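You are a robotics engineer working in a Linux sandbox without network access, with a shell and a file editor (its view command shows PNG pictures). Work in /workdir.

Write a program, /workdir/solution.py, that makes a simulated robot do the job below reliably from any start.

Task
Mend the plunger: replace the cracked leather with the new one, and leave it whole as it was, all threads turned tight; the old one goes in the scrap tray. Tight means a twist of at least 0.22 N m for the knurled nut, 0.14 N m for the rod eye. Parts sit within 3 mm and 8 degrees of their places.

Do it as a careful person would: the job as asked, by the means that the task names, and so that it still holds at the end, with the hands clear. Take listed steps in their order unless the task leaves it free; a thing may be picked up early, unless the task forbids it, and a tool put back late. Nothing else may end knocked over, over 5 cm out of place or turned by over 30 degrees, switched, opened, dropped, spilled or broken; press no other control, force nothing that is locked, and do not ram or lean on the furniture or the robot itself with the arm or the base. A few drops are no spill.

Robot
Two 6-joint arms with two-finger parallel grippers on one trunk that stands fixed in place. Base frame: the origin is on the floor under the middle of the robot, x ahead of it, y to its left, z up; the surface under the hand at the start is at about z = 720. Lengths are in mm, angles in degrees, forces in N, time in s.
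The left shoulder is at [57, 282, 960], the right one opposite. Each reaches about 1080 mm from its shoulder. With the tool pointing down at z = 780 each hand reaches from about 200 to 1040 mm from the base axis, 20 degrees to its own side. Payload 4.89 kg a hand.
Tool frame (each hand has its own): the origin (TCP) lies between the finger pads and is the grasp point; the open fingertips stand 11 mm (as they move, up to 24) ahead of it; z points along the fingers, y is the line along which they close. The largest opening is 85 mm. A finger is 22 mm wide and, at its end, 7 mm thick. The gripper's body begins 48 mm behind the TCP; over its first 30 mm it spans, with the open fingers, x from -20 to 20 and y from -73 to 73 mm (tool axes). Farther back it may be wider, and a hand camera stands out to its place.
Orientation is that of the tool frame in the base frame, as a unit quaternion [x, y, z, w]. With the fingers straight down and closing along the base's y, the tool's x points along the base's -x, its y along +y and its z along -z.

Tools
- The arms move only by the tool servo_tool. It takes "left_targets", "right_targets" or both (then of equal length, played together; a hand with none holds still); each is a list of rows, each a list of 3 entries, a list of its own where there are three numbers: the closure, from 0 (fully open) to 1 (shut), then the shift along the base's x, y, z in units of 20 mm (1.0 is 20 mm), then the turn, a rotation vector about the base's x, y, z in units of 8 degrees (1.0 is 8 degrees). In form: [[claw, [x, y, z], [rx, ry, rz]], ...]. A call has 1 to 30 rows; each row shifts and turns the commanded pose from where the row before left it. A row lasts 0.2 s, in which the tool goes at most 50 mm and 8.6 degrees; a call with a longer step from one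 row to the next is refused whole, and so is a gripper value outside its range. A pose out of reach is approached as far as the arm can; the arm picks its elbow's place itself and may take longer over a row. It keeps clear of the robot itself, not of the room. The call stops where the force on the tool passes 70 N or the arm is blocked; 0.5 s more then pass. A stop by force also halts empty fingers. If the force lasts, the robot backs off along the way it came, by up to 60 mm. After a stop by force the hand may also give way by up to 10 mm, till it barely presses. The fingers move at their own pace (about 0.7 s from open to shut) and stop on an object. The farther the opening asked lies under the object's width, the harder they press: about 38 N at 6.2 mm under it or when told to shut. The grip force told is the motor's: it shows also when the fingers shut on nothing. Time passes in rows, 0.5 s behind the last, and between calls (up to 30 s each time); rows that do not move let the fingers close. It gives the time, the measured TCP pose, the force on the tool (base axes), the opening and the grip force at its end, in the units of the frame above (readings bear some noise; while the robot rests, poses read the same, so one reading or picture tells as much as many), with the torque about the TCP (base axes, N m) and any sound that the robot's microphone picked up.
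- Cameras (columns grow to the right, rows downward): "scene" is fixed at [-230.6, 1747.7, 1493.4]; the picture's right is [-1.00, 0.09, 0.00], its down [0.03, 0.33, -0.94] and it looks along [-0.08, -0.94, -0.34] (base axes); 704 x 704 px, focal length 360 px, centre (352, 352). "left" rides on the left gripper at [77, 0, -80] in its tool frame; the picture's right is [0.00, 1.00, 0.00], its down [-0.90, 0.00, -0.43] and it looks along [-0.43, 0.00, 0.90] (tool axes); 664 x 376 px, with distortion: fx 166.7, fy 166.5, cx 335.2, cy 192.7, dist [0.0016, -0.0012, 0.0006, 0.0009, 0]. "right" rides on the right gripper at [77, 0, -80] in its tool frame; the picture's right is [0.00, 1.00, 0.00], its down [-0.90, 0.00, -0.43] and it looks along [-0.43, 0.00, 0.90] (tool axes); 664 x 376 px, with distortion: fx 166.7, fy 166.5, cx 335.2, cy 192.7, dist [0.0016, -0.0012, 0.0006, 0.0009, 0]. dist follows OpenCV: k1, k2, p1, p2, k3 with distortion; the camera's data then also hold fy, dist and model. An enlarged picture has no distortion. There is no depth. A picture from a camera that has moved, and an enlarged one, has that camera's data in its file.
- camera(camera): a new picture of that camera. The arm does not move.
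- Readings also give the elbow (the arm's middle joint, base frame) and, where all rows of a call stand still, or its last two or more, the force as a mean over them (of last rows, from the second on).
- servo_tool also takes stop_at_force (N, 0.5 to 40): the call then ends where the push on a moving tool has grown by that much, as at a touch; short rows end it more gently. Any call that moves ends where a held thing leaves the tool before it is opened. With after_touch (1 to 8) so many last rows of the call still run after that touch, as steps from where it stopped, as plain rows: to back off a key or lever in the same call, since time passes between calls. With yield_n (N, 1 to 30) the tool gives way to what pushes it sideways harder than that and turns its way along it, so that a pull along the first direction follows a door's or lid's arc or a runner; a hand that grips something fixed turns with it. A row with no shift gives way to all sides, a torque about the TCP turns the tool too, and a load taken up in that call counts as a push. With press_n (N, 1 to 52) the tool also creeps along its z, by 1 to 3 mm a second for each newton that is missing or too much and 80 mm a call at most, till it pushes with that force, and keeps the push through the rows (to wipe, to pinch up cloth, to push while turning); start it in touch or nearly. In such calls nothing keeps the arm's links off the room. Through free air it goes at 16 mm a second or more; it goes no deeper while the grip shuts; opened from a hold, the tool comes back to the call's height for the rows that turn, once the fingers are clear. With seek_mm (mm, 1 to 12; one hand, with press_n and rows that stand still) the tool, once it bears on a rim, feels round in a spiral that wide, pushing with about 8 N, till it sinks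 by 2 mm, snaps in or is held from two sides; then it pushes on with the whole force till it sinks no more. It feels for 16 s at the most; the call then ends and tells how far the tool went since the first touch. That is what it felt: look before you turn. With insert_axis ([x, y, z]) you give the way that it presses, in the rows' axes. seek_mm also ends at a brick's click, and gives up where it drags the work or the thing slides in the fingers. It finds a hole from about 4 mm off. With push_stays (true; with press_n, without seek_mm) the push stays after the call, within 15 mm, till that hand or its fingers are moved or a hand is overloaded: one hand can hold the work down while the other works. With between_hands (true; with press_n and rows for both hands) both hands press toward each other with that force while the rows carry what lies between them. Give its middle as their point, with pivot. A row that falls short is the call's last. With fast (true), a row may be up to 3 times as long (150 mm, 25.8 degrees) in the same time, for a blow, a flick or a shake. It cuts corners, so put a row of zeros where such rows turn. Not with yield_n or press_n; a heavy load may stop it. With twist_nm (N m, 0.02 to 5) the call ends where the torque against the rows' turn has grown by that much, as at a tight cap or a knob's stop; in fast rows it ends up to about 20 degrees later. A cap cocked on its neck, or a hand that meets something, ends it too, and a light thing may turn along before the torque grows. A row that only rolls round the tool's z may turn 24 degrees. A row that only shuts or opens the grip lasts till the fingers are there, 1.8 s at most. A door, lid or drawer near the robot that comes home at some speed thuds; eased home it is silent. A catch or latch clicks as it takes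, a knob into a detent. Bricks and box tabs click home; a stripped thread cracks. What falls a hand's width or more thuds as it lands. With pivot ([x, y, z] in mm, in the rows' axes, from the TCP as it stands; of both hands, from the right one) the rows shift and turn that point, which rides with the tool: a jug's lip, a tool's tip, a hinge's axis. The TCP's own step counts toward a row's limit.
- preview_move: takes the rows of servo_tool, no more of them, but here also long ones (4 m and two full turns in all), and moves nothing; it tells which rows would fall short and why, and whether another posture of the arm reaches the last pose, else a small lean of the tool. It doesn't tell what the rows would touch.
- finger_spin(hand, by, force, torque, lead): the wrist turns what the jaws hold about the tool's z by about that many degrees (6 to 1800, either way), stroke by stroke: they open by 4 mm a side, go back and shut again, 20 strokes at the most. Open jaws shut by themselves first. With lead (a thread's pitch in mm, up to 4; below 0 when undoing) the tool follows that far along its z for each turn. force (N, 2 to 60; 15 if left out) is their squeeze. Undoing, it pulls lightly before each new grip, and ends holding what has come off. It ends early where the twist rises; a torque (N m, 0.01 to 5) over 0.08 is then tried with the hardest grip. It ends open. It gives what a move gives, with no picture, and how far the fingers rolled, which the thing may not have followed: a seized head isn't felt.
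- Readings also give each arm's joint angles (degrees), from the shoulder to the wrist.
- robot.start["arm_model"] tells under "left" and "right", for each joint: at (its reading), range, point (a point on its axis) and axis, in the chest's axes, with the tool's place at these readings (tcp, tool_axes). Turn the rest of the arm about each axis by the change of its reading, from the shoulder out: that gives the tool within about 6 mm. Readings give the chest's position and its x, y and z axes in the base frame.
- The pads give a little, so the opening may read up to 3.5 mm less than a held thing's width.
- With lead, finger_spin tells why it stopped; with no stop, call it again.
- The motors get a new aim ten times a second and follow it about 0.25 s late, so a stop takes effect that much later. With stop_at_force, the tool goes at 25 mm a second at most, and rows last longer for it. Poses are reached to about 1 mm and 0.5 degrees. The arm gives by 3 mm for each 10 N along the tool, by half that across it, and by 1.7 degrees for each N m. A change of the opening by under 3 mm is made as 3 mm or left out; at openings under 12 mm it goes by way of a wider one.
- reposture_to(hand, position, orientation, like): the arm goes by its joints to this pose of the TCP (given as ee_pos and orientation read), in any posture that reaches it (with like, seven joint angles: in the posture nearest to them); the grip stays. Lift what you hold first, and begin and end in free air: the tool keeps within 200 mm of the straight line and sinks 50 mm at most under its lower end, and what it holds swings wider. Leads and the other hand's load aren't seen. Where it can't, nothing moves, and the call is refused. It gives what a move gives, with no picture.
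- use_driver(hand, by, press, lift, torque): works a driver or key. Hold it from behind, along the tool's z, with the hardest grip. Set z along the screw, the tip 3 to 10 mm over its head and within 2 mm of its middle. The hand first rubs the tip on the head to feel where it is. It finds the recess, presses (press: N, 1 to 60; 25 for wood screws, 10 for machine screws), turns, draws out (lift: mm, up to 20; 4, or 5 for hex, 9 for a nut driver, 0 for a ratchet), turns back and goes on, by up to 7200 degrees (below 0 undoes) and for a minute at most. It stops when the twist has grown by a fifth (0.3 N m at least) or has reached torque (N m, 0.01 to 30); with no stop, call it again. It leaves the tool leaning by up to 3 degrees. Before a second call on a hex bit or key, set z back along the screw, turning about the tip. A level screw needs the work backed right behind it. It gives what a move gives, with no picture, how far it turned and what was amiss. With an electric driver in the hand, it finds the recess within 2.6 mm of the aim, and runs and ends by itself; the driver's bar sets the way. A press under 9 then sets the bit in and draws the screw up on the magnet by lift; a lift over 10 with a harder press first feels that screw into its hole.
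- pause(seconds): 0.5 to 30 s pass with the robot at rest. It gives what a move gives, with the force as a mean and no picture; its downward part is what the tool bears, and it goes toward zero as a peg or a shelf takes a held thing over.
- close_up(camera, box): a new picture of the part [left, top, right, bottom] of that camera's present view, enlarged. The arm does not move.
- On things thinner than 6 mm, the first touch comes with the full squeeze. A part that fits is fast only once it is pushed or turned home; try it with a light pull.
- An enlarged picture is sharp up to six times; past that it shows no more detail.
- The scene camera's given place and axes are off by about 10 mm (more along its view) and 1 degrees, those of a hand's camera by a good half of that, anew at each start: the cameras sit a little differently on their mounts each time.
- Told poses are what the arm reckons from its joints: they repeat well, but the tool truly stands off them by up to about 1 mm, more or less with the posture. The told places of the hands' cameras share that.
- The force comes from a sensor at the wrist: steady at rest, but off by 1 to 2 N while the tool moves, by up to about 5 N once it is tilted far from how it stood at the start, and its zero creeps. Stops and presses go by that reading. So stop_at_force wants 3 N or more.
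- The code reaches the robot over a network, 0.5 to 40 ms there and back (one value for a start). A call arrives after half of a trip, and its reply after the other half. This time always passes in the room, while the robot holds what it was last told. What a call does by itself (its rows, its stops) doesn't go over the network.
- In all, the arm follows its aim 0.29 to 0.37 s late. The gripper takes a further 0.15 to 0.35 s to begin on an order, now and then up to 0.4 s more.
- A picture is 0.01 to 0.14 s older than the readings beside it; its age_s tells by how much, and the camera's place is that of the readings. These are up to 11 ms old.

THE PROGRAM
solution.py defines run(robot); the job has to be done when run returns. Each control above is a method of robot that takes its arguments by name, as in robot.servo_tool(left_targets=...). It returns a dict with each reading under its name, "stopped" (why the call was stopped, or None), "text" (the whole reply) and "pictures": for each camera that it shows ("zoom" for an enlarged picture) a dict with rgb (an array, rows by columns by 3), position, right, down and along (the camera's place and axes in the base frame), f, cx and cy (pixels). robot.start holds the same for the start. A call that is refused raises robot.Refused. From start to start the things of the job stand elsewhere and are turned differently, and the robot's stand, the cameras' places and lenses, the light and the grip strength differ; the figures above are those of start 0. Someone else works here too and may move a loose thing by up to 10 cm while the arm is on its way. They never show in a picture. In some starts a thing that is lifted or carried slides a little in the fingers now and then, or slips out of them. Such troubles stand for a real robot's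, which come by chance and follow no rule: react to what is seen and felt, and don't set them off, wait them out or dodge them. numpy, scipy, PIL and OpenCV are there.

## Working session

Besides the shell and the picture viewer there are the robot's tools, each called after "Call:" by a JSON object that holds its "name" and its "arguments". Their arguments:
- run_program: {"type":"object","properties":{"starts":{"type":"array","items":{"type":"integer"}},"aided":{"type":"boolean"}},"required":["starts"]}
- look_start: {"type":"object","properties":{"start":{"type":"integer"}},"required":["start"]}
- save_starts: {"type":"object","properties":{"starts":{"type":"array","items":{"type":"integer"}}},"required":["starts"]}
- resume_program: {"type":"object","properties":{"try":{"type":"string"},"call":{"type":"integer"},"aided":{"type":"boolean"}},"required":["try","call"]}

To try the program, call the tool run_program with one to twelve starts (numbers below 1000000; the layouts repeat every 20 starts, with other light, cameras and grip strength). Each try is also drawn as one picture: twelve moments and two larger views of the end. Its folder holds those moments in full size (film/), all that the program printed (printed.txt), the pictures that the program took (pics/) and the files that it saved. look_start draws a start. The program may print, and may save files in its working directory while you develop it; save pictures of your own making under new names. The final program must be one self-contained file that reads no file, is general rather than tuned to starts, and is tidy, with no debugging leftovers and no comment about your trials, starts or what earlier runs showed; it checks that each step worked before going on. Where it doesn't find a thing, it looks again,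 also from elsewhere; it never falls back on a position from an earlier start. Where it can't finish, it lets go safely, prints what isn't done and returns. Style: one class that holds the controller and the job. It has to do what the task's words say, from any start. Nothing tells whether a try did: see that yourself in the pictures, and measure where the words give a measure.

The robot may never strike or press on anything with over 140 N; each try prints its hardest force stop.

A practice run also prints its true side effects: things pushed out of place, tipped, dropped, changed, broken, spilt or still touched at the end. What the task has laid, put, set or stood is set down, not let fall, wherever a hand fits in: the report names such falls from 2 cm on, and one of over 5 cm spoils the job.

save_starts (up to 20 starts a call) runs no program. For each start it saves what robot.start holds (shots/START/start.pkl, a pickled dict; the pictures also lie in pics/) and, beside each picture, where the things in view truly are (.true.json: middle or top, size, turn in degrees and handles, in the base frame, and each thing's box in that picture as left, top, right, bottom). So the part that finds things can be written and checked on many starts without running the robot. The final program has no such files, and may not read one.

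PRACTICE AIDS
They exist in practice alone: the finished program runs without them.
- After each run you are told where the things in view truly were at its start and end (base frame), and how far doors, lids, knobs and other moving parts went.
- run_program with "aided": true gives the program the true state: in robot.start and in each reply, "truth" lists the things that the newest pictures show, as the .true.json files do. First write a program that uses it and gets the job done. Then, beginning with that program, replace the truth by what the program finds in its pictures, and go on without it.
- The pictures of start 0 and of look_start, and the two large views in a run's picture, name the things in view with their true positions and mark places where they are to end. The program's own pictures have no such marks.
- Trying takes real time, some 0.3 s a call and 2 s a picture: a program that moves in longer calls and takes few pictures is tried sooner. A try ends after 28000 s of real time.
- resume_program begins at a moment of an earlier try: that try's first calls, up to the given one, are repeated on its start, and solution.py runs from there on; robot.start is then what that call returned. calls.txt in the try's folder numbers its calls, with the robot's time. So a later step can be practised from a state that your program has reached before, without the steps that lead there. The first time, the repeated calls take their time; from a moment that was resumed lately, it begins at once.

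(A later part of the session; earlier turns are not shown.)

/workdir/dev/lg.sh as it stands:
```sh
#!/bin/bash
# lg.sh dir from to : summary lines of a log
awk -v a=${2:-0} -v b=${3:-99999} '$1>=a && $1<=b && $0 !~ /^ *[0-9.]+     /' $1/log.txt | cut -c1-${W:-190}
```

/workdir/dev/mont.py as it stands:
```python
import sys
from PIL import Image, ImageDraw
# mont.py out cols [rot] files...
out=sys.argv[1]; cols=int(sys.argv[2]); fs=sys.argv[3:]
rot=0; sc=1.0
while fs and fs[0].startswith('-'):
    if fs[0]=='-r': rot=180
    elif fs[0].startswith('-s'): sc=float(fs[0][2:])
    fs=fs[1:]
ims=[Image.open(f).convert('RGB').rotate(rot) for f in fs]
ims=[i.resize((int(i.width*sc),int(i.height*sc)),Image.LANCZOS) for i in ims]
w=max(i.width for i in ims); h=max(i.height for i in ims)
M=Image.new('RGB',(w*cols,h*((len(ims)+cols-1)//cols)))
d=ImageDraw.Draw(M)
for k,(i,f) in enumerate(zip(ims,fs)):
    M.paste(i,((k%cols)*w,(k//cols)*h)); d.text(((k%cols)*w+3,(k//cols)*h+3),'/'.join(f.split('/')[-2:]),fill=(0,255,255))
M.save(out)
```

View /tmp/m4.png

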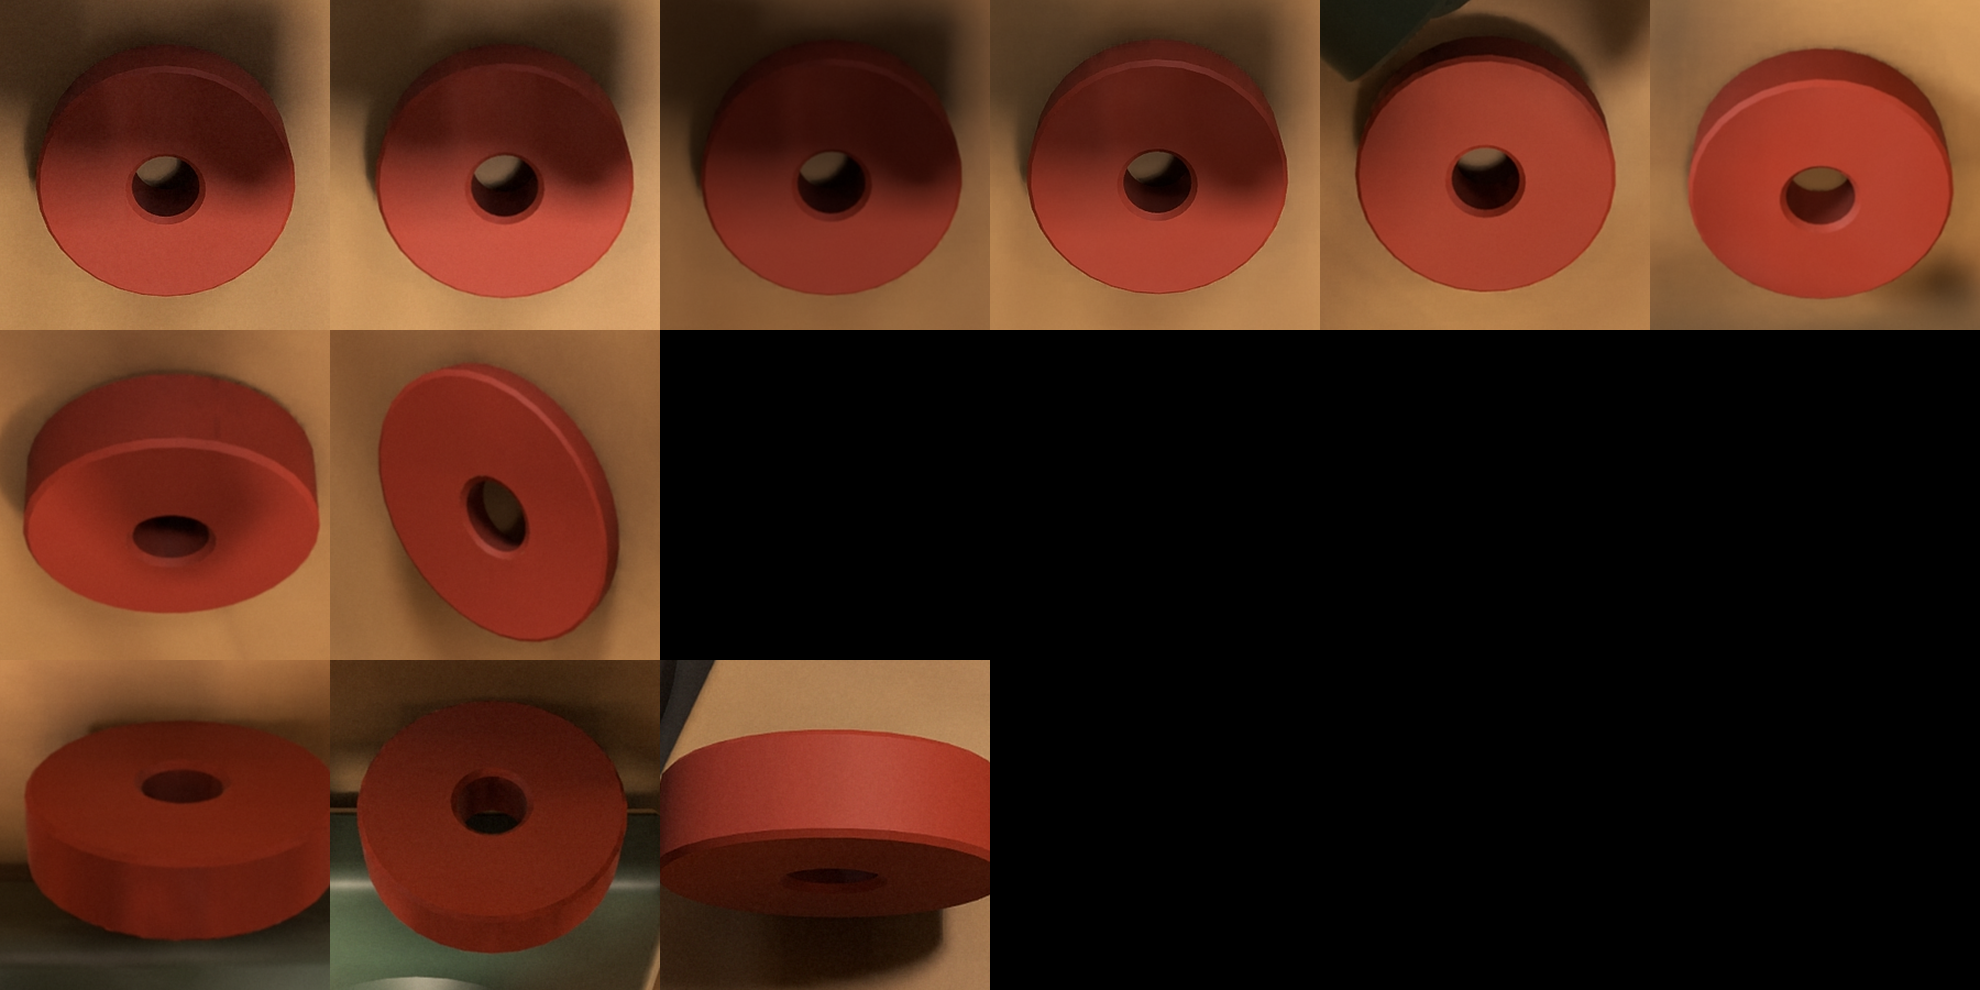

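```bash
cd /workdir; for s in 9606 9117 9808; do echo == $s; grep -E "TROUBLE|DROP|PLAN.*nut|RELEASED knurled" runs/030_start$s/log.txt | cut -c1-170 | head -24; cat runs/030_start$s/printed.txt | tail -4 | cut -c1-250; done; cat dev/t35.py
```

```text
== 9606
 199.3 PLAN knurled nut bench ('right', [0.68, -119.95, 0.0, 0.0]) cpu 0.8
 299.3 DROP knurled nut [587.1, -10.8, 764.4]
 300.6 TROUBLE the knurled nut slipped out of the fingers [('knurled nut', [549.0, 0.0, 727.0], 180)]
 412.5 DROP new leather [590.3, -0.9, 778.4]
 413.8 TROUBLE the new leather slipped out of the fingers [('new leather', [587.0, 3.0, 751.0], 25)]
 445.7 TROUBLE the fingers met something beside the new leather [('new leather', [587.0, 3.0, 751.0], 25)]
 558.5 DROP follower ring [621.7, -39.2, 775.2]
 559.8 TROUBLE the follower ring slipped out of the fingers [('follower ring', [622.0, -75.0, 743.0], 90)]
 657.8 PLAN knurled nut rod ('left', [0.52, -16.88, 0.0, 0.0]) cpu 1.8
 680.2 DROP knurled nut [711.1, 57.8, 766.6]
 681.5 TROUBLE the knurled nut slipped out of the fingers [('knurled nut', [727.0, 58.0, 737.0], 90)]
 697.6 PLAN knurled nut bench ('left', [3.12, -178.43, 0.0, 0.0]) cpu 1.1
 729.4 RELEASED knurled nut err [-3.7, 0.0, 0.4] slant 90.0/90
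 729.4 PLAN knurled nut bench ('left', [0.3, -105.34, -35.0, 55.02]) cpu 0.6
 752.1 RELEASED knurled nut err [-0.1, -0.4, 0.3] slant 179.2/180
 756.1 PLAN knurled nut rod ('left', [0.51, -0.22, 0.0, 0.0]) cpu 1.2
 794.5 TROUBLE the knurled nut does not catch on its thread [('knurled nut', [650.0, 30.0, 821.0], 180)]
 815.6 RELEASED knurled nut err [-0.1, 0.2, -0.9] slant 0.1/180
 815.6 PLAN knurled nut rod ('left', [0.58, -180.3, 0.0, 0.0]) cpu 1.1
 853.7 TROUBLE the knurled nut does not catch on its thread [('knurled nut', [651.0, 29.0, 820.0], 180)]
 874.1 RELEASED knurled nut err [-1.1, -0.3, -2.0] slant 0.4/180
 874.1 PLAN knurled nut rod ('left', [0.58, -179.94, 0.0, 0.0]) cpu 1.1
 911.5 TROUBLE the knurled nut does not catch on its thread [('knurled nut', [649.0, 29.0, 820.0], 180)]
 931.7 RELEASED knurled nut err [0.3, 0.3, -1.0] slant 0.3/180
Trying again: the knurled nut does not catch on its thread.
Trying again: the knurled nut does not catch on its thread.
Trying again: the knurled nut does not catch on its thread.
Giving up: it has been tried too often. Not done: knurled nut to the rod; valve disc to the rod; valve weight to the rod; rod eye to the rod; cracked leather to the scrap tray
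== 9117
 130.8 DROP rod eye [587.5, -44.0, 792.5]
 132.1 TROUBLE the rod eye slipped out of the fingers [('rod eye', [557.0, -39.0, 736.0], 83)]
 247.5 PLAN knurled nut bench ('right', [0.68, -120.63, 0.0, 0.0]) cpu 0.8
 350.4 DROP knurled nut [627.2, 51.9, 768.1]
 351.6 TROUBLE the knurled nut slipped out of the fingers [('knurled nut', [627.0, 52.0, 768.0], 0)]
 382.2 PLAN knurled nut bench ('right', [0.62, 44.16, -35.0, 20.0]) cpu 1.1
 388.9 TROUBLE the knurled nut is not where it was seen [('knurled nut', [627.0, 52.0, 768.0], 0)]
 489.9 DROP new leather [588.0, -6.8, 771.2]
 491.2 TROUBLE the new leather slipped out of the fingers [('new leather', [675.0, -266.0, 740.0], 0)]
 590.0 TROUBLE the follower ring is not where it was seen [('follower ring', [650.0, -20.0, 794.0], 0)]
 634.4 PLAN knurled nut rod ('right', [0.54, 45.02, 0.0, 0.0]) cpu 0.8
 673.0 TROUBLE the knurled nut does not catch on its thread [('knurled nut', [650.0, -20.0, 820.0], 180)]
 692.8 RELEASED knurled nut err [-0.2, 0.7, -0.2] slant 0.2/180
 692.8 PLAN knurled nut rod ('right', [0.58, -119.34, 0.0, 0.0]) cpu 0.6
 702.3 TROUBLE the knurled nut slipped out of the fingers [('knurled nut', [439.0, 36.0, 727.0], 180)]
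 714.1 PLAN knurled nut rod ('right', [0.55, -90.0, 0.0, 0.0]) cpu 0.6
 752.2 TROUBLE the knurled nut does not catch on its thread [('knurled nut', [649.0, -20.0, 820.0], 180)]
 771.4 RELEASED knurled nut err [-0.4, 0.6, 3.7] slant 0.5/180
 771.4 PLAN knurled nut rod ('right', [0.55, -89.07, 0.0, 0.0]) cpu 0.5
 807.5 TROUBLE the knurled nut does not catch on its thread [('knurled nut', [649.0, -20.0, 820.0], 180)]
 827.4 RELEASED knurled nut err [-0.8, 1.6, -0.3] slant 0.4/180
 827.4 PLAN knurled nut rod ('right', [0.55, -89.78, 0.0, 0.0]) cpu 0.5
 863.4 TROUBLE the knurled nut does not catch on its thread [('knurled nut', [649.0, -20.0, 821.0], 180)]
 883.3 RELEASED knurled nut err [-0.7, 1.4, 0.2] slant 0.5/180
Trying again: the knurled nut does not catch on its thread.
Trying again: the knurled nut does not catch on its thread.
Trying again: the knurled nut does not catch on its thread.
Giving up: it has been tried too often. Not done: knurled nut to the rod; valve disc to the rod; valve weight to the rod; rod eye to the rod; cracked leather to the scrap tray
== 9808
 134.1 DROP rod eye [641.7, -88.0, 782.1]
 135.4 TROUBLE the rod eye slipped out of the fingers [('rod eye', [634.0, -88.0, 768.0], 16)]
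 210.2 DROP valve weight [712.6, -1.6, 776.9]
 211.5 TROUBLE the valve weight slipped out of the fingers [('valve weight', [713.0, -2.0, 777.0], 1)]
 244.3 DROP valve disc [761.3, -96.4, 762.8]
 245.6 TROUBLE the valve disc slipped out of the fingers [('valve disc', [700.0, -70.0, 829.0], 0)]
 279.4 TROUBLE the fingers missed the valve disc [('valve disc', [700.0, -70.0, 829.0], 0)]
 293.2 TROUBLE the fingers missed the valve disc [('valve disc', [700.0, -70.0, 829.0], 0)]
 363.8 PLAN knurled nut bench ('left', [0.65, -179.66, 0.0, 0.0]) cpu 0.9
 471.1 DROP knurled nut [757.8, -80.0, 768.8]
 472.4 TROUBLE the knurled nut slipped out of the fingers [('knurled nut', [700.0, -70.0, 816.0], 0)]
 487.7 PLAN knurled nut bench ('left', [3.11, -0.48, 0.0, -0.0]) cpu 1.6
 524.0 RELEASED knurled nut err [-141.0, 100.0, -78.2] slant 90.0/0
 524.0 PLAN knurled nut bench ('left', [0.3, 14.32, -35.0, 55.01]) cpu 0.9
 548.1 RELEASED knurled nut err [-141.7, 100.3, -86.5] slant 179.7/0
 720.4 PLAN knurled nut rod ('left', [0.51, 0.31, 0.0, 0.0]) cpu 1.2
 758.8 TROUBLE the knurled nut does not catch on its thread [('knurled nut', [700.0, -70.0, 816.0], 0)]
 778.5 RELEASED knurled nut err [-140.7, 100.4, -89.9] slant 0.5/0
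 778.5 PLAN knurled nut rod ('left', [0.58, -179.7, 0.0, 0.0]) cpu 1.2
 815.3 TROUBLE the knurled nut does not catch on its thread [('knurled nut', [700.0, -70.0, 816.0], 0)]
 835.5 RELEASED knurled nut err [-140.8, 99.8, -90.2] slant 0.3/0
 835.5 PLAN knurled nut rod ('left', [0.58, -180.04, 0.0, 0.0]) cpu 1.1
 875.3 TROUBLE the knurled nut does not catch on its thread [('knurled nut', [700.0, -70.0, 816.0], 0)]
 896.1 RELEASED knurled nut err [-141.4, 100.4, -90.5] slant 0.1/0
Trying again: the knurled nut does not catch on its thread.
Trying again: the knurled nut does not catch on its thread.
Trying again: the knurled nut does not catch on its thread.
Giving up: it has been tried too often. Not done: knurled nut to the rod; valve disc to the rod; valve weight to the rod; rod eye to the rod; cracked leather to the scrap tray
from replay import *
import sys
name = sys.argv[1]; out = {0: [], 180: [], 90: []}
for run in sorted(glob.glob('runs/030_start*') + glob.glob('runs/029_start*')):
    if run.endswith('9808'): continue
    try: recs = records(run)
    except StopIteration: continue
    got = set()
    for r in recs:
        m = re.search(r'err (\[.*?\]) slant ([\d.]+)/(\d+) OK', r.rest)
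        if r.name != name or not m or np.abs(ast.literal_eval(m[1])).max() > 4 or r.n > 2: continue
        k = int(round(int(m[3]) / 90) * 90)
        if abs(int(m[3]) - k) > 8 or (k, r.pose[2] < 880) in got: continue
        got.add((k, r.pose[2] < 880)); out[k].append((r.pose[2], r.file))
M = Image.new('RGB', (330 * 6, 330 * 3))
for row, k in enumerate((0, 180, 90)):
    print(k, len(out[k]))
    for c, (z, f) in enumerate(sorted(out[k])[:6]):
        im = Image.open(f[:-5] + '.png').convert('RGB'); M.paste(im.crop((332 - 150, 188 - 150, 332 + 150, 188 + 150)).resize((330, 330), Image.LANCZOS), (330 * c, 330 * row))
M.save(sys.argv[2])
```

```bash
cd /workdir; python3 dev/t35.py "knurled nut" /tmp/m1.png; cat dev/replay.py
```

```text
0 22
180 3
90 1
"""Pair the guesses in a run's log with their pictures."""
import re, json, glob, sys, ast, numpy as np
from PIL import Image
sys.path.insert(0, '/workdir/dev')
import core
from core import *
def load(f):
    d = json.load(open(f)); d['rgb'] = np.array(Image.open(f[:-5] + '.png').convert('RGB')); return d
def records(run):
    zooms = iter(sorted(glob.glob(run + '/pics/*_zoom.json'), key=lambda f: int(f.split('/')[-1].split('_')[0])))
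    wides = sorted([f for f in glob.glob(run + '/pics/*.json') if re.search(r'\d+_(left|right)\.json', f)], key=lambda f: int(f.split('/')[-1].split('_')[0]))
    mounts = {'r': np.zeros(6), 'l': np.zeros(6)}; side = 'r'; pose = None; opening = 85; cal = False; held = False; out = []
    for line in open(run + '/log.txt'):
        m = re.match(r' *([\d.]+)     \S+ ([rl]) \d+ \[.*?\] -> (\[.*?\]) F .* op ([\d.]+) [\d.]+ (H?)', line)
        if m: side, pose, opening, held = m[2], np.array(ast.literal_eval(m[3])), float(m[4]), bool(m[5]); cal = False; continue
        if 'fit calibrate' in line:
            if not cal:
                cal = True
                for _ in range(4): next(zooms)
            mounts[side] = np.array(ast.literal_eval(line[line.rindex('['):])); continue
        m = re.match(r' *([\d.]+)   guess (.*) #(\d+) n (\d+) score (\[.*?\]) colour ([\d.]+) (.*)', line)
        if m:
            z = next(zooms); n = int(z.split('/')[-1].split('_')[0])
            out.append(SimpleNamespace(t=float(m[1]), name=m[2], no=int(m[3]), n=int(m[4]), score=ast.literal_eval(m[5])[0], colour=float(m[6]), rest=m[7], file=z,
                wide=[w for w in wides if int(w.split('/')[-1].split('_')[0]) < n][-1], mount=mounts[side].copy(), pose=pose, opening=opening, held=held, side=side))
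    return out
def view_of(r, wide=False):
    v = make_view(load(r.wide if wide else r.file), r.mount.copy())
    if r.pose is not None:
        tcp, axes = r.pose[:3], frames(r.pose)
        for (low, high, _), ahead in zip(hand_boxes(r.opening, r.opening), (2, 4, 18)):
            corners = box_corners(np.subtract(low, 2), np.add(high, (2, 2, ahead)))
            for s in (-1, 1): hide(v, corners * [1, s, 1] @ axes.T + tcp)
    return v
SPACE = grid(*(steps[2::5] for steps in SPACE_RANGES))
def wood_of(r): return wood_tone(make_view(load(r.wide), r.mount), SPACE[:, :, 0])
def stand_of(run, recs):
    txt = open(run + '/log.txt').read()
    m = re.search(r'TRUTH MOVED valve weight \[([\d.-]+), ([\d.-]+), 844', txt)
    place = np.array([round(float(m[1]), -1), round(float(m[2]), -1), 720.])
    r = [r for r in recs if r.name == STAND and r.n == 1][0]; v = view_of(r); best = None
    for yaw in (0, 90):
        b = body(STAND, place, turn(UP, yaw)); s = fit([v], [b], SLIDING, 3)
        if best is None or s > best[0]: best = s, b
    return best[1]
def job_for(things, wood):
    j = PlungerJob.__new__(PlungerJob); j.things = things; j.bench = 720.0; j.board = None; j.hold = None; j.arm = SimpleNamespace(wood=wood); return j
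def overlay(view, group, others=(), k=1):
    im = np.clip(np.exp(view.log) - 12, 0, 255).astype(np.uint8)
    try:
        for x, y in project(view, visible_edges(view, group, others)[0]).round().astype(int): im[y, x] = (0, 255, 255)
    except Exception: pass
    return Image.fromarray(im)
```

View /tmp/m1.png

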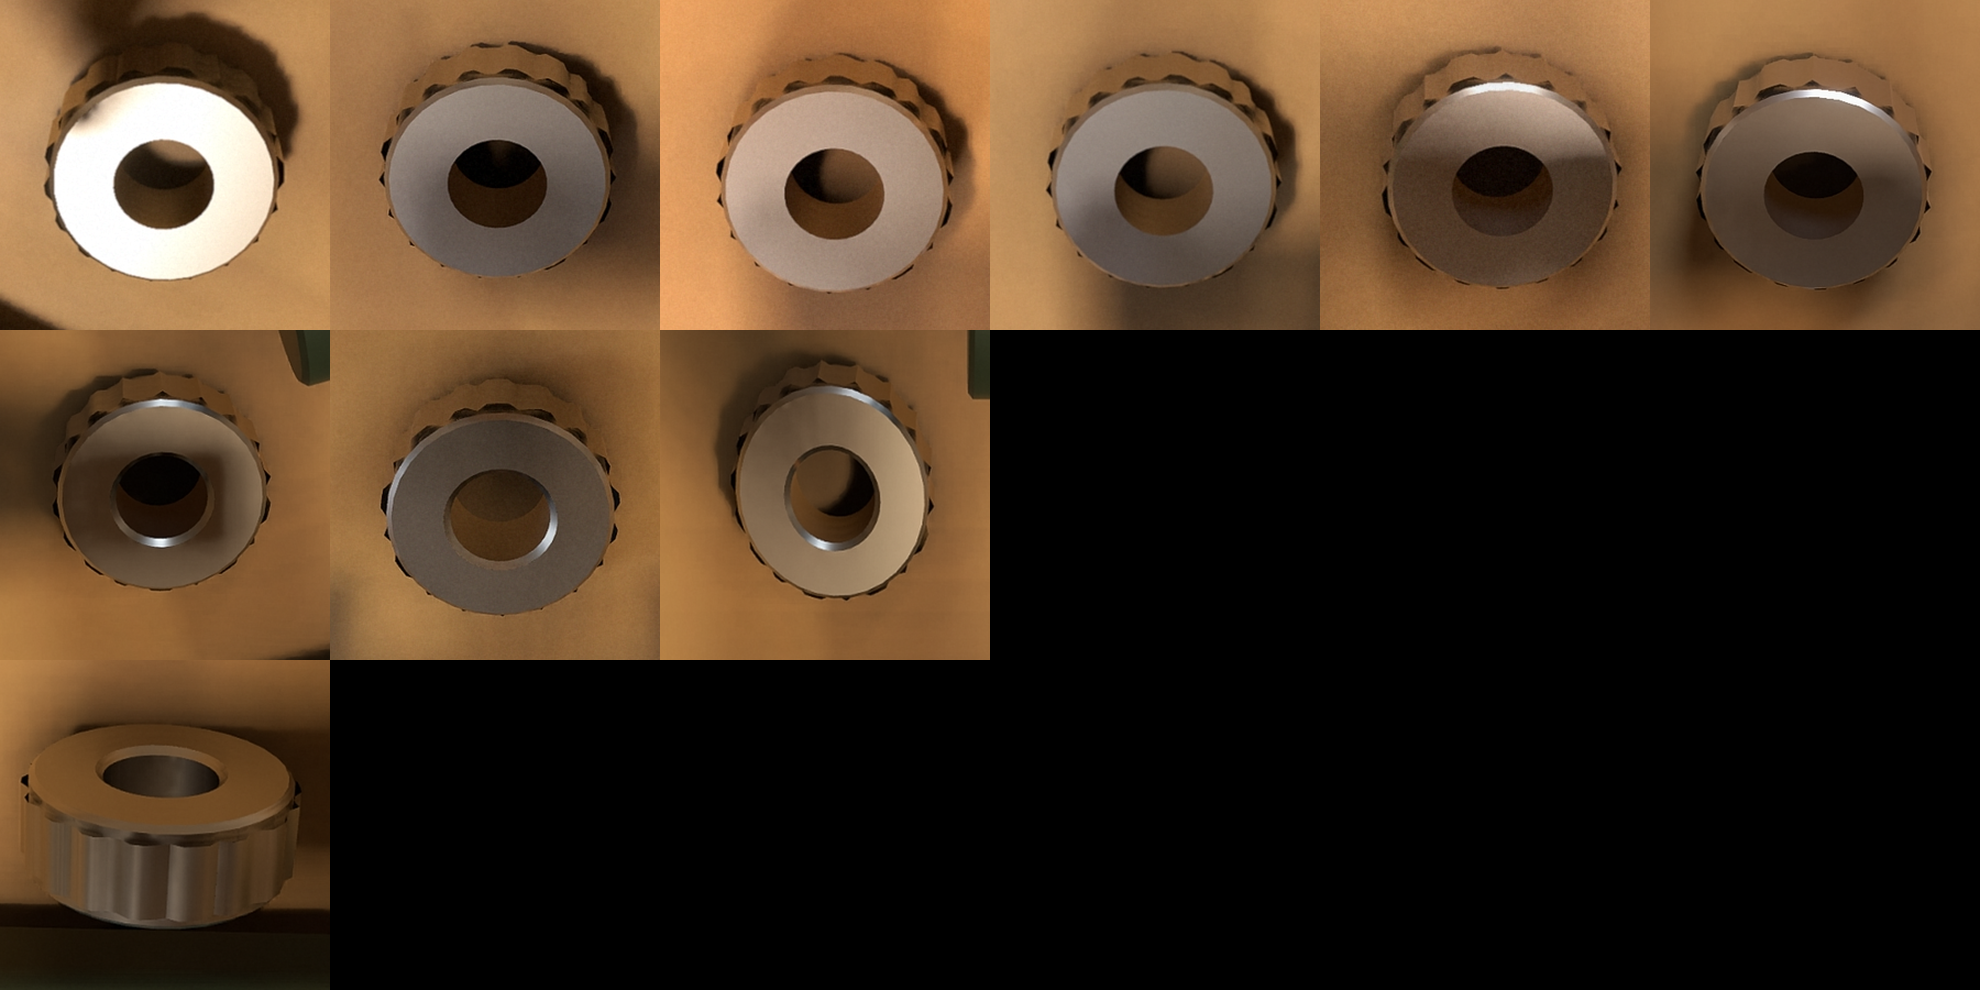

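```bash
cd /workdir; python3 dev/mont.py /tmp/m.png 3 shots/7/pics/000_scene.png shots/3/pics/000_scene.png shots/10/pics/000_scene.png; cat dev/t36.py; grep -n -E "force on|Stopped|stopped" runs/030_start9707/log.txt | cut -c1-260 | head
```

```text
import json, glob, numpy as np, re, ast, pickle, sys
sys.path.insert(0, 'dev'); import core as C
S = {}
for n in range(20):
    T = {}
    for f in glob.glob(f'shots/{n}/pics/000_*.true.json'):
        for t in json.load(open(f))['things']: T[t['name']] = t
    s = np.array(T['cracked leather']['centre']); sg = -np.sign(T['cracked leather']['yaw']); S[n] = s, sg
    rows = []
    for k, t in T.items():
        p = t.get('centre') or t.get('top')
        if p and abs(p[1] - s[1]) > 400 and -200 < p[0] < 1200 and p[2] > 650 and abs(p[1] - s[1]) < 1000: rows.append((round((p[1] - s[1]) * sg), round((p[0] - s[0]) * sg), round(p[2]), k[:16], t.get('size')))
    print(n, s[:2], sg, sorted(rows, key=lambda r: abs(r[0]))[:2])
d = pickle.load(open('shots/0/start.pkl', 'rb')); arms = {h[0]: C.make_arm(h, d) for h in ('left', 'right')}
for run in sorted(glob.glob('runs/024_*') + glob.glob('runs/020_*')):
    s, sg = S[int(run.split('start')[1]) % 20]; P = {'l': [], 'r': []}
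    for line in open(run + '/log.txt'):
        m = re.match(r' *([\d.]+)     \S+ ([rl]) \d+ \[.*?\] -> (\[.*?\]) F', line)
        if m: P[m[2]].append(ast.literal_eval(m[3]))
    out = []
    for h, p in P.items():
        p = np.array(p); L = C.postures(arms[h], p)[1]
        out.append('%s tcp %4.0f..%4.0f links %4.0f..%4.0f' % (h, p[:, 1].min() - s[1], p[:, 1].max() - s[1], L[..., 1].min() - s[1], L[..., 1].max() - s[1]))
    print(run[5:], s[:2], *out)
66: 132.8     lower>sink r 24 [0.0, 0.0, -74.3, 0.0, 0.0, 0.0] -> [559.4, -170.1, 767.0, 165.1, -0.1] F [-0.6, 0.1, 0.3] M [-0.01, -0.1, 0.0] op 12.2 35.7 H err [0.5, -0.1, -0.8] slant 0.1/0 yaw 165.0 stopped in row 19 (right hand): the force on the tool chang
88: 167.8     lower>sink r 24 [0.0, 0.0, -74.2, 0.0, 0.0, 0.0] -> [559.2, -270.3, 744.6, -0.0, -0.2] F [-0.1, 0.3, 0.5] M [-0.05, -0.01, 0.0] op 31.9 36.0 H err [-0.3, -0.3, 0.0] slant 0.1/0 yaw -89.0 stopped in row 19 (right hand): the force on the tool chang
109: 197.8     lower>sink r 24 [0.0, 0.0, -73.8, 0.0, 0.0, 0.0] -> [559.9, -69.5, 742.7, -0.1, -0.1] F [-0.4, 0.1, 0.4] M [0.01, -0.06, -0.01] op 44.1 11.1 H err [-0.2, -0.6, 0.1] slant 0.6/0 yaw -90.0 stopped in row 18 (right hand): the force on the tool chan
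163: 308.1     lower>sink r 24 [0.0, 0.0, -74.2, 0.0, 0.0, 0.0] -> [459.7, -208.9, 744.6, 165.2, -0.2] F [-0.2, -0.1, -0.1] M [0.01, -0.05, 0.02] op 33.8 35.4 H err [0.6, 0.2, 0.2] slant 0.4/0 yaw 67.0 stopped in row 18 (right hand): the force on the tool chan
183: 345.9     lower>sink r 24 [0.0, 0.0, -73.9, 0.0, 0.0, 0.0] -> [653.0, -12.0, 761.5, 15.1, -35.5] F [0.0, 0.1, -2.4] M [-0.02, 0.02, -0.03] op 44.8 35.2 H err [-0.4, -0.2, 0.0] slant 0.0/0 yaw -91.0 stopped in row 19 (right hand): the force on the tool cha
227: 420.9     travel>glide r 15 [-237.8, -624.5, -12.8, 5.8, -7.2, 80.0] -> [458.1, -721.0, 1033.7, 73.5, 2.6] F [-1.5, 0.3, -0.5] M [-0.04, -0.17, 0.02] op 85.1 0.1 stopped in row 15 (right hand): the force on the tool passed its limit at 86 N (the readin
229: 429.2     travel>glide r 15 [-316.7, -588.7, -21.7, -0.9, -8.8, -0.2] -> [379.2, -704.8, 1022.8, 2.8, -4.6] F [2.3, 4.3, 1.6] M [-0.3, 0.09, 0.14] op 75.2 0.1 stopped in row 15 (right hand): the force on the tool passed its limit at 101 N (the readi
262: 508.2     lower>sink r 24 [0.0, 0.0, -69.7, 0.0, 0.0, 0.0] -> [747.3, 162.8, 748.6, 180.0, 25.2] F [1.2, 0.4, -0.7] M [-0.05, 0.16, -0.04] op 53.2 15.5 H err [-0.3, -0.2, 0.3] slant 0.3/0 yaw 157.0 stopped in row 18 (right hand): the force on the tool cha
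315: 599.7     lower>sink r 24 [0.0, 0.0, -74.2, 0.0, 0.0, 0.0] -> [438.4, -90.1, 743.1, 180.0, 13.8] F [1.2, -0.1, -0.4] M [-0.02, 0.15, 0.0] op 52.4 12.5 H err [-0.3, -0.1, -0.3] slant 0.2/0 yaw 162.0 stopped in row 18 (right hand): the force on the tool cha
333: 629.0     lower>sink r 41 [0.0, 0.0, -131.8, 0.0, 0.0, 0.0] -> [703.0, -174.6, 844.0, 119.8, -35.1] F [0.8, -0.8, 0.1] M [-0.08, 0.17, -0.06] op 52.8 13.0 H err [0.2, 0.4, 0.3] slant 0.4/0 yaw 109.0 stopped in row 23 (right hand): the force on the tool ch
```

View /tmp/m.png

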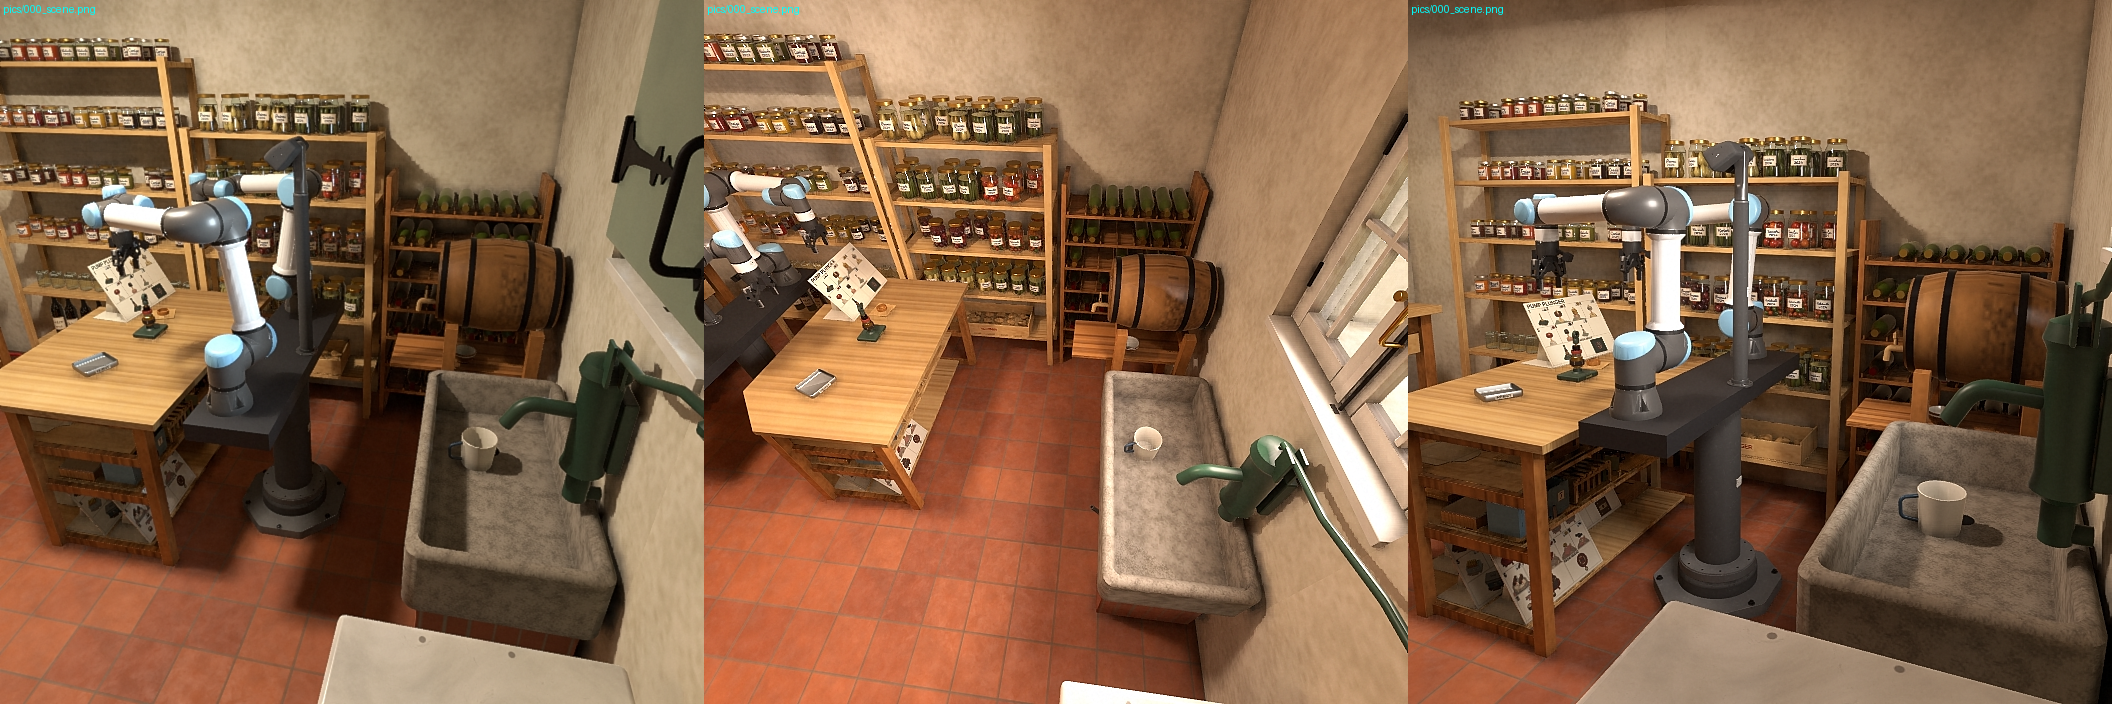

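```bash
cd /workdir; python3 dev/t36.py | cut -c1-200; W=230 dev/lg.sh runs/030_start9707 395 440
```

```text
0 [650. -20.] 1.0 []
1 [700. -70.] 1.0 []
2 [ 650. -120.] 1.0 [(-678, 161, 969, 'blackcurrant jam', [72.0, 72.0, 98.0])]
3 [750.  70.] -1.0 []
4 [700. -20.] 1.0 []
5 [ 700. -120.] 1.0 []
6 [650.  30.] 1.0 []
7 [ 700. -170.] 1.0 []
8 [700. -70.] 1.0 []
9 [ 650. -120.] 1.0 []
10 [650. -70.] 1.0 []
11 [650. -70.] 1.0 []
12 [650. -70.] 1.0 []
13 [650. -20.] 1.0 []
14 [750.  70.] -1.0 []
15 [700. -20.] 1.0 []
16 [650. -70.] 1.0 []
17 [650. -20.] 1.0 []
18 [700.  30.] 1.0 []
19 [ 650. -120.] 1.0 []
020_start140 [650. -20.] l tcp  350.. 350 links  338.. 464 r tcp -308.. 333 links -423.. 313
020_start147 [ 700. -170.] l tcp  500.. 500 links  488.. 614 r tcp -194.. 334 links -307.. 334
020_start150 [650. -70.] l tcp  400.. 400 links  388.. 514 r tcp -259.. 319 links -374.. 319
020_start155 [700. -20.] l tcp  350.. 350 links  337.. 463 r tcp -310.. 301 links -438.. 260
020_start156 [650. -70.] l tcp  400.. 400 links  388.. 514 r tcp -260.. 340 links -374.. 340
020_start157 [650. -20.] l tcp  349.. 349 links  337.. 463 r tcp -309.. 328 links -494.. 307
020_start158 [700.  30.] l tcp  300.. 300 links  288.. 414 r tcp -359.. 327 links -473.. 257
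020_start159 [ 650. -120.] l tcp  450.. 450 links  438.. 564 r tcp -238.. 351 links -403.. 371
024_start201 [700. -70.] l tcp  399.. 399 links  387.. 513 r tcp -260.. 345 links -413.. 304
024_start202 [ 650. -120.] l tcp  450.. 450 links  438.. 564 r tcp -223.. 320 links -339.. 320
024_start203 [750.  70.] l tcp  260.. 260 links  248.. 374 r tcp -400.. 204 links -514.. 186
024_start204 [700. -20.] l tcp  350.. 350 links  338.. 464 r tcp -310.. 345 links -424.. 296
024_start205 [ 700. -120.] l tcp  449.. 449 links  437.. 563 r tcp -209.. 319 links -323.. 319
024_start206 [650.  30.] l tcp  300.. 300 links  287.. 414 r tcp -360.. 316 links -474.. 295
024_start208 [700. -70.] l tcp  400.. 400 links  388.. 514 r tcp -260.. 351 links -382.. 352
024_start209 [ 650. -120.] l tcp  450.. 450 links  437.. 563 r tcp -231.. 361 links -346.. 361
024_start211 [650. -70.] l tcp  399.. 399 links  387.. 513 r tcp -260.. 312 links -374.. 312
024_start214 [750.  70.] l tcp  260.. 260 links  248.. 374 r tcp -400.. 212 links -514.. 185
024_start217 [650. -20.] l tcp  349.. 349 links  337.. 463 r tcp -310.. 326 links -424.. 305
024_start219 [ 650. -120.] l tcp  449.. 449 links  437.. 563 r tcp -236.. 339 links -349.. 375
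 405.3   guess cracked leather #55 n 78 score [0.32, 0.31, 0.3] colour 0.18 err [-221.9, -106.3, -4.7] slant 155.0/42 REJECTED cpu 3.4
 410.8   guess cracked leather #56 n 1 score [0.47] colour 0.98 err [-0.7, -0.3, -16.0] slant 0.0/42 OK cpu 0.1
 410.8   guess cracked leather #57 n 77 score [0.61, 0.53, 0.52] colour 0.89 err [-3.4, 0.4, 3.0] slant 90.0/42 OK cpu 4.2
 410.8   guess cracked leather #58 n 17 score [0.7, 0.61, 0.58] colour 0.46 err [-324.0, -586.6, 3.0] slant 90.0/42 OK cpu 0.8
 436.1   guess cracked leather #59 n 1 score [0.51] colour 0.97 err [-1.5, 0.4, -16.0] slant 0.0/42 OK cpu 0.1
 436.1   guess cracked leather #60 n 77 score [0.59, 0.59, 0.58] colour 0.99 err [-2.8, 3.4, -4.7] slant 155.0/42 OK cpu 4.2
 436.1   guess cracked leather #61 n 17 score [0.37, 0.34, 0.32] colour 0.04 err [318.8, -163.9, -16.0] slant 180.0/42 REJECTED cpu 0.7
 436.1   guess cracked leather #62 n 77 score [0.49, 0.49, 0.39] colour 0.47 err [-192.0, -28.0, 3.0] slant 90.0/42 REJECTED cpu 3.5
 436.1   guess cracked leather #63 n 17 score [0.45, 0.43, 0.42] colour 0.24 err [103.5, -210.4, 3.0] slant 90.0/42 REJECTED cpu 0.5
```

```bash
cd /workdir; W=170 dev/lg.sh runs/030_start9707 345 640; echo; W=170 dev/lg.sh runs/030_start9505 0 9999 | grep -n -A30 "DROP cracked"
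```

```text
 349.7 RELEASED follower ring err [-0.4, -0.2, 0.0] slant 0.0/0
 349.7   guess follower ring #44 n 1 score [0.75] colour 0.47 err [-0.1, 0.5, 0.0] slant 0.0/0 OK cpu 0.0
 349.7   guess scrap tray #45 n 1 score [0.67] colour 0.86 err [-1.9, -2.7, 0.5] slant 0.0/0 OK cpu 0.0
 351.6   guess plunger stand #46 n 1 score [0.7] colour 0.94 err [-0.6, -0.1, 0.0] slant 0.0/0 OK cpu 0.1
 351.6   guess cracked leather #47 n 9 score [0.77, 0.77, 0.4] colour 0.87 err [-0.2, -0.6, 0.3] slant 0.0/0 OK cpu 0.3
 351.6 PLAN cracked leather scrap tray ('right', [0.31, -0.44, -35.0, -35.0]) cpu 2.4
 356.3   guess plunger stand #48 n 1 score [0.7] colour 0.98 err [-1.1, 0.2, 0.0] slant 0.0/0 OK cpu 0.1
 371.7 TRUTH MOVED cracked leather [700.0, -170.0, 785.0] -> [700.0, -169.0, 894.0] tilt 0
 379.4 DROP cracked leather [760.2, -152.4, 769.7]
 380.9 TROUBLE the cracked leather slipped out of the fingers [('cracked leather', [768.0, -154.0, 746.0], 42)]
 383.9   guess scrap tray not in view
 389.0   guess scrap tray #49 n 1 score [0.63] colour 0.98 err [-1.8, 0.4, 0.5] slant 0.0/0 OK cpu 0.0
 389.0   guess cracked leather #50 n 1 score [0.43] colour 0.91 err [-1.9, -1.2, -16.0] slant 0.0/42 REJECTED cpu 0.1
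 393.2   guess cracked leather #51 n 1 score [0.32] colour 0.74 err [-1.6, 8.1, -16.0] slant 0.0/42 REJECTED cpu 0.1
 393.2   guess cracked leather #52 n 77 score [0.49, 0.47, 0.47] colour 0.75 err [-5.8, 1.5, -4.7] slant 155.0/42 REJECTED cpu 3.7
 393.2   guess cracked leather #53 n 77 score [0.62, 0.61, 0.59] colour 0.68 err [-212.0, -115.6, 3.0] slant 90.0/42 OK cpu 2.7
 393.2   guess cracked leather #54 n 77 score [0.41, 0.39, 0.39] colour 0.23 err [-54.9, -63.5, 5.2] slant 121.1/42 REJECTED cpu 3.5
 405.3   guess cracked leather #55 n 78 score [0.32, 0.31, 0.3] colour 0.18 err [-221.9, -106.3, -4.7] slant 155.0/42 REJECTED cpu 3.4
 410.8   guess cracked leather #56 n 1 score [0.47] colour 0.98 err [-0.7, -0.3, -16.0] slant 0.0/42 OK cpu 0.1
 410.8   guess cracked leather #57 n 77 score [0.61, 0.53, 0.52] colour 0.89 err [-3.4, 0.4, 3.0] slant 90.0/42 OK cpu 4.2
 410.8   guess cracked leather #58 n 17 score [0.7, 0.61, 0.58] colour 0.46 err [-324.0, -586.6, 3.0] slant 90.0/42 OK cpu 0.8
 436.1   guess cracked leather #59 n 1 score [0.51] colour 0.97 err [-1.5, 0.4, -16.0] slant 0.0/42 OK cpu 0.1
 436.1   guess cracked leather #60 n 77 score [0.59, 0.59, 0.58] colour 0.99 err [-2.8, 3.4, -4.7] slant 155.0/42 OK cpu 4.2
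 436.1   guess cracked leather #61 n 17 score [0.37, 0.34, 0.32] colour 0.04 err [318.8, -163.9, -16.0] slant 180.0/42 REJECTED cpu 0.7
 436.1   guess cracked leather #62 n 77 score [0.49, 0.49, 0.39] colour 0.47 err [-192.0, -28.0, 3.0] slant 90.0/42 REJECTED cpu 3.5
 436.1   guess cracked leather #63 n 17 score [0.45, 0.43, 0.42] colour 0.24 err [103.5, -210.4, 3.0] slant 90.0/42 REJECTED cpu 0.5
 448.6   guess cracked leather #64 n 78 score [0.48, 0.47, 0.47] colour 0.78 err [-1.0, 0.3, 1.0] slant 55.0/42 REJECTED cpu 7.0
 459.8   guess cracked leather #65 n 1 score [0.53] colour 0.92 err [-0.5, 0.4, -16.0] slant 0.0/42 OK cpu 0.1
 459.8   guess cracked leather #66 n 77 score [0.63, 0.62, 0.61] colour 0.95 err [-2.0, -1.1, -2.5] slant 38.2/42 OK cpu 4.4
 459.8   guess cracked leather #67 n 77 score [0.62, 0.6, 0.59] colour 0.90 err [-2.8, -1.0, -3.8] slant 143.6/42 OK cpu 4.0
 459.8   guess cracked leather #68 n 17 score [0.39, 0.34, 0.34] colour 0.31 err [123.8, -107.5, 3.0] slant 90.0/42 REJECTED cpu 0.7
 474.6   guess cracked leather #69 n 78 score [0.72, 0.44, 0.43] colour 0.91 err [-0.6, 0.5, 0.5] slant 42.2/42 OK cpu 7.1
 474.6 PLAN cracked leather scrap tray ('right', [0.62, 180.01, -17.0, 25.21]) cpu 0.5
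 490.5   guess cracked leather #70 n 1 score [0.72] colour 0.77 err [-0.6, 0.4, 0.5] slant 42.2/42 OK cpu 0.1
 498.6 TRUTH MOVED cracked leather [768.0, -153.0, 746.0] -> [768.0, -153.0, 757.0] tilt 42
 503.0   guess scrap tray #71 n 1 score [0.7] colour 0.96 err [-1.6, -0.4, 0.5] slant 0.0/0 OK cpu 0.0
 512.7 RELEASED cracked leather err [-0.3, -0.2, 0.3] slant 0.3/0
 512.7   guess scrap tray #72 n 1 score [0.67] colour 0.96 err [-1.3, -0.6, 0.5] slant 0.0/0 OK cpu 0.1
 512.7   guess cracked leather #73 n 1 score [0.74] colour 0.91 err [-0.2, 0.3, 0.0] slant 0.0/0 OK cpu 0.1
 512.7   guess new leather not in view
 520.6   guess new leather #74 n 2 score [0.75, 0.58] colour 0.96 err [-0.1, 0.3, 0.0] slant 0.0/0 OK cpu 0.1
 520.6 PLAN new leather rod ('right', [0.36, -0.0, -35.0, -35.0]) cpu 2.1
 524.4   guess new leather #75 n 2 score [0.74, 0.58] colour 0.98 err [0.0, 0.2, 0.0] slant 0.0/0 OK cpu 0.2
 532.9 TRUTH MOVED new leather [746.0, -365.0, 740.0] -> [746.0, -365.0, 751.0] tilt 0
 540.6 DROP new leather [762.3, -155.5, 768.3]
 541.9 TROUBLE the new leather slipped out of the fingers [('new leather', [778.0, -150.0, 742.0], 30)]
 544.9   guess new leather #76 n 2 score [0.52, 0.52] colour 0.16 err [-5.0, -3.4, -12.0] slant 0.0/30 OK cpu 0.1
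 552.5   guess new leather #77 n 2 score [0.37, 0.33] colour 0.97 err [-4.5, -0.2, -2.0] slant 0.0/30 REJECTED cpu 0.1
 552.5   guess new leather #78 n 94 score [0.71, 0.71, 0.58] colour 0.91 err [0.7, 0.8, -0.8] slant 29.8/30 OK cpu 5.2
 563.0   guess new leather #79 n 95 score [0.7, 0.7, 0.7] colour 0.78 err [-0.7, 0.5, 0.7] slant 30.1/30 OK cpu 8.6
 563.0 PLAN new leather bench ('right', [0.39, 180.03, -17.0, 13.07]) cpu 0.6
 578.4   guess new leather #80 n 1 score [0.74] colour 0.32 err [-0.8, 0.6, 0.4] slant 30.3/30 OK cpu 0.1
 586.1 TRUTH MOVED new leather [778.0, -149.0, 742.0] -> [778.0, -149.0, 754.0] tilt 30
 604.3 RELEASED new leather err [-0.3, -0.1, -0.3] slant 0.2/0
 604.3   guess new leather #81 n 2 score [0.77, 0.5] colour 0.95 err [0.0, 0.6, 0.0] slant 0.0/0 OK cpu 0.1
 604.3 PLAN new leather rod ('right', [0.74, 172.56, -35.0, -35.0]) cpu 2.8
 609.5   guess new leather #82 n 2 score [0.66, 0.56] colour 0.21 err [-0.2, 0.4, 0.0] slant 0.0/0 OK cpu 0.1
 618.1 TRUTH MOVED new leather [440.0, -89.0, 730.0] -> [440.0, -89.0, 741.0] tilt 0
 622.8   guess plunger stand #83 n 1 score [0.69] colour 0.90 err [-0.2, 0.6, 0.0] slant 0.0/0 OK cpu 0.1

52: 368.8 DROP cracked leather [640.5, -105.4, 769.0]
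53- 370.0 TROUBLE the cracked leather slipped out of the fingers [('cracked leather', [630.0, -104.0, 745.0], 38)]
54- 372.9   guess scrap tray #52 n 1 score [0.81] colour 0.88 err [-0.4, 0.3, 0.5] slant 0.0/0 OK cpu 0.1
55- 372.9   guess cracked leather #53 n 1 score [0.53] colour 0.62 err [12.4, 0.0, -15.0] slant 0.0/38 OK cpu 0.1
56- 374.5   guess cracked leather #54 n 1 score [0.58] colour 0.76 err [7.9, 0.8, -15.0] slant 0.0/38 OK cpu 0.1
57- 374.5 PLAN cracked leather scrap tray None cpu 4.2
58- 374.5 PLAN cracked leather bench None cpu 4.5
59- 384.2 PLAN cracked leather scrap tray None cpu 4.4
60- 384.2 PLAN cracked leather bench None cpu 4.5
61- 394.7 PLAN cracked leather scrap tray None cpu 4.6
62- 394.7 PLAN cracked leather bench None cpu 4.5
63- 407.7 PLAN cracked leather scrap tray None cpu 4.5
64- 407.7 PLAN cracked leather bench None cpu 4.6
65- 424.3 PLAN cracked leather scrap tray None cpu 4.8
66- 424.3 PLAN cracked leather bench None cpu 4.9
67- 437.9 PLAN cracked leather scrap tray None cpu 4.8
68- 437.9 PLAN cracked leather bench None cpu 4.8
69- 449.2 PLAN cracked leather scrap tray None cpu 4.6
70- 449.2 PLAN cracked leather bench None cpu 4.7
71- 460.9 PLAN cracked leather scrap tray None cpu 5.0
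72- 460.9 PLAN cracked leather bench None cpu 5.4
73- 473.1 PLAN cracked leather scrap tray None cpu 5.6
74- 473.1 PLAN cracked leather bench None cpu 5.6
75- 487.4 PLAN cracked leather scrap tray None cpu 4.9
76- 487.4 PLAN cracked leather bench None cpu 5.0
77- 500.7 END
```

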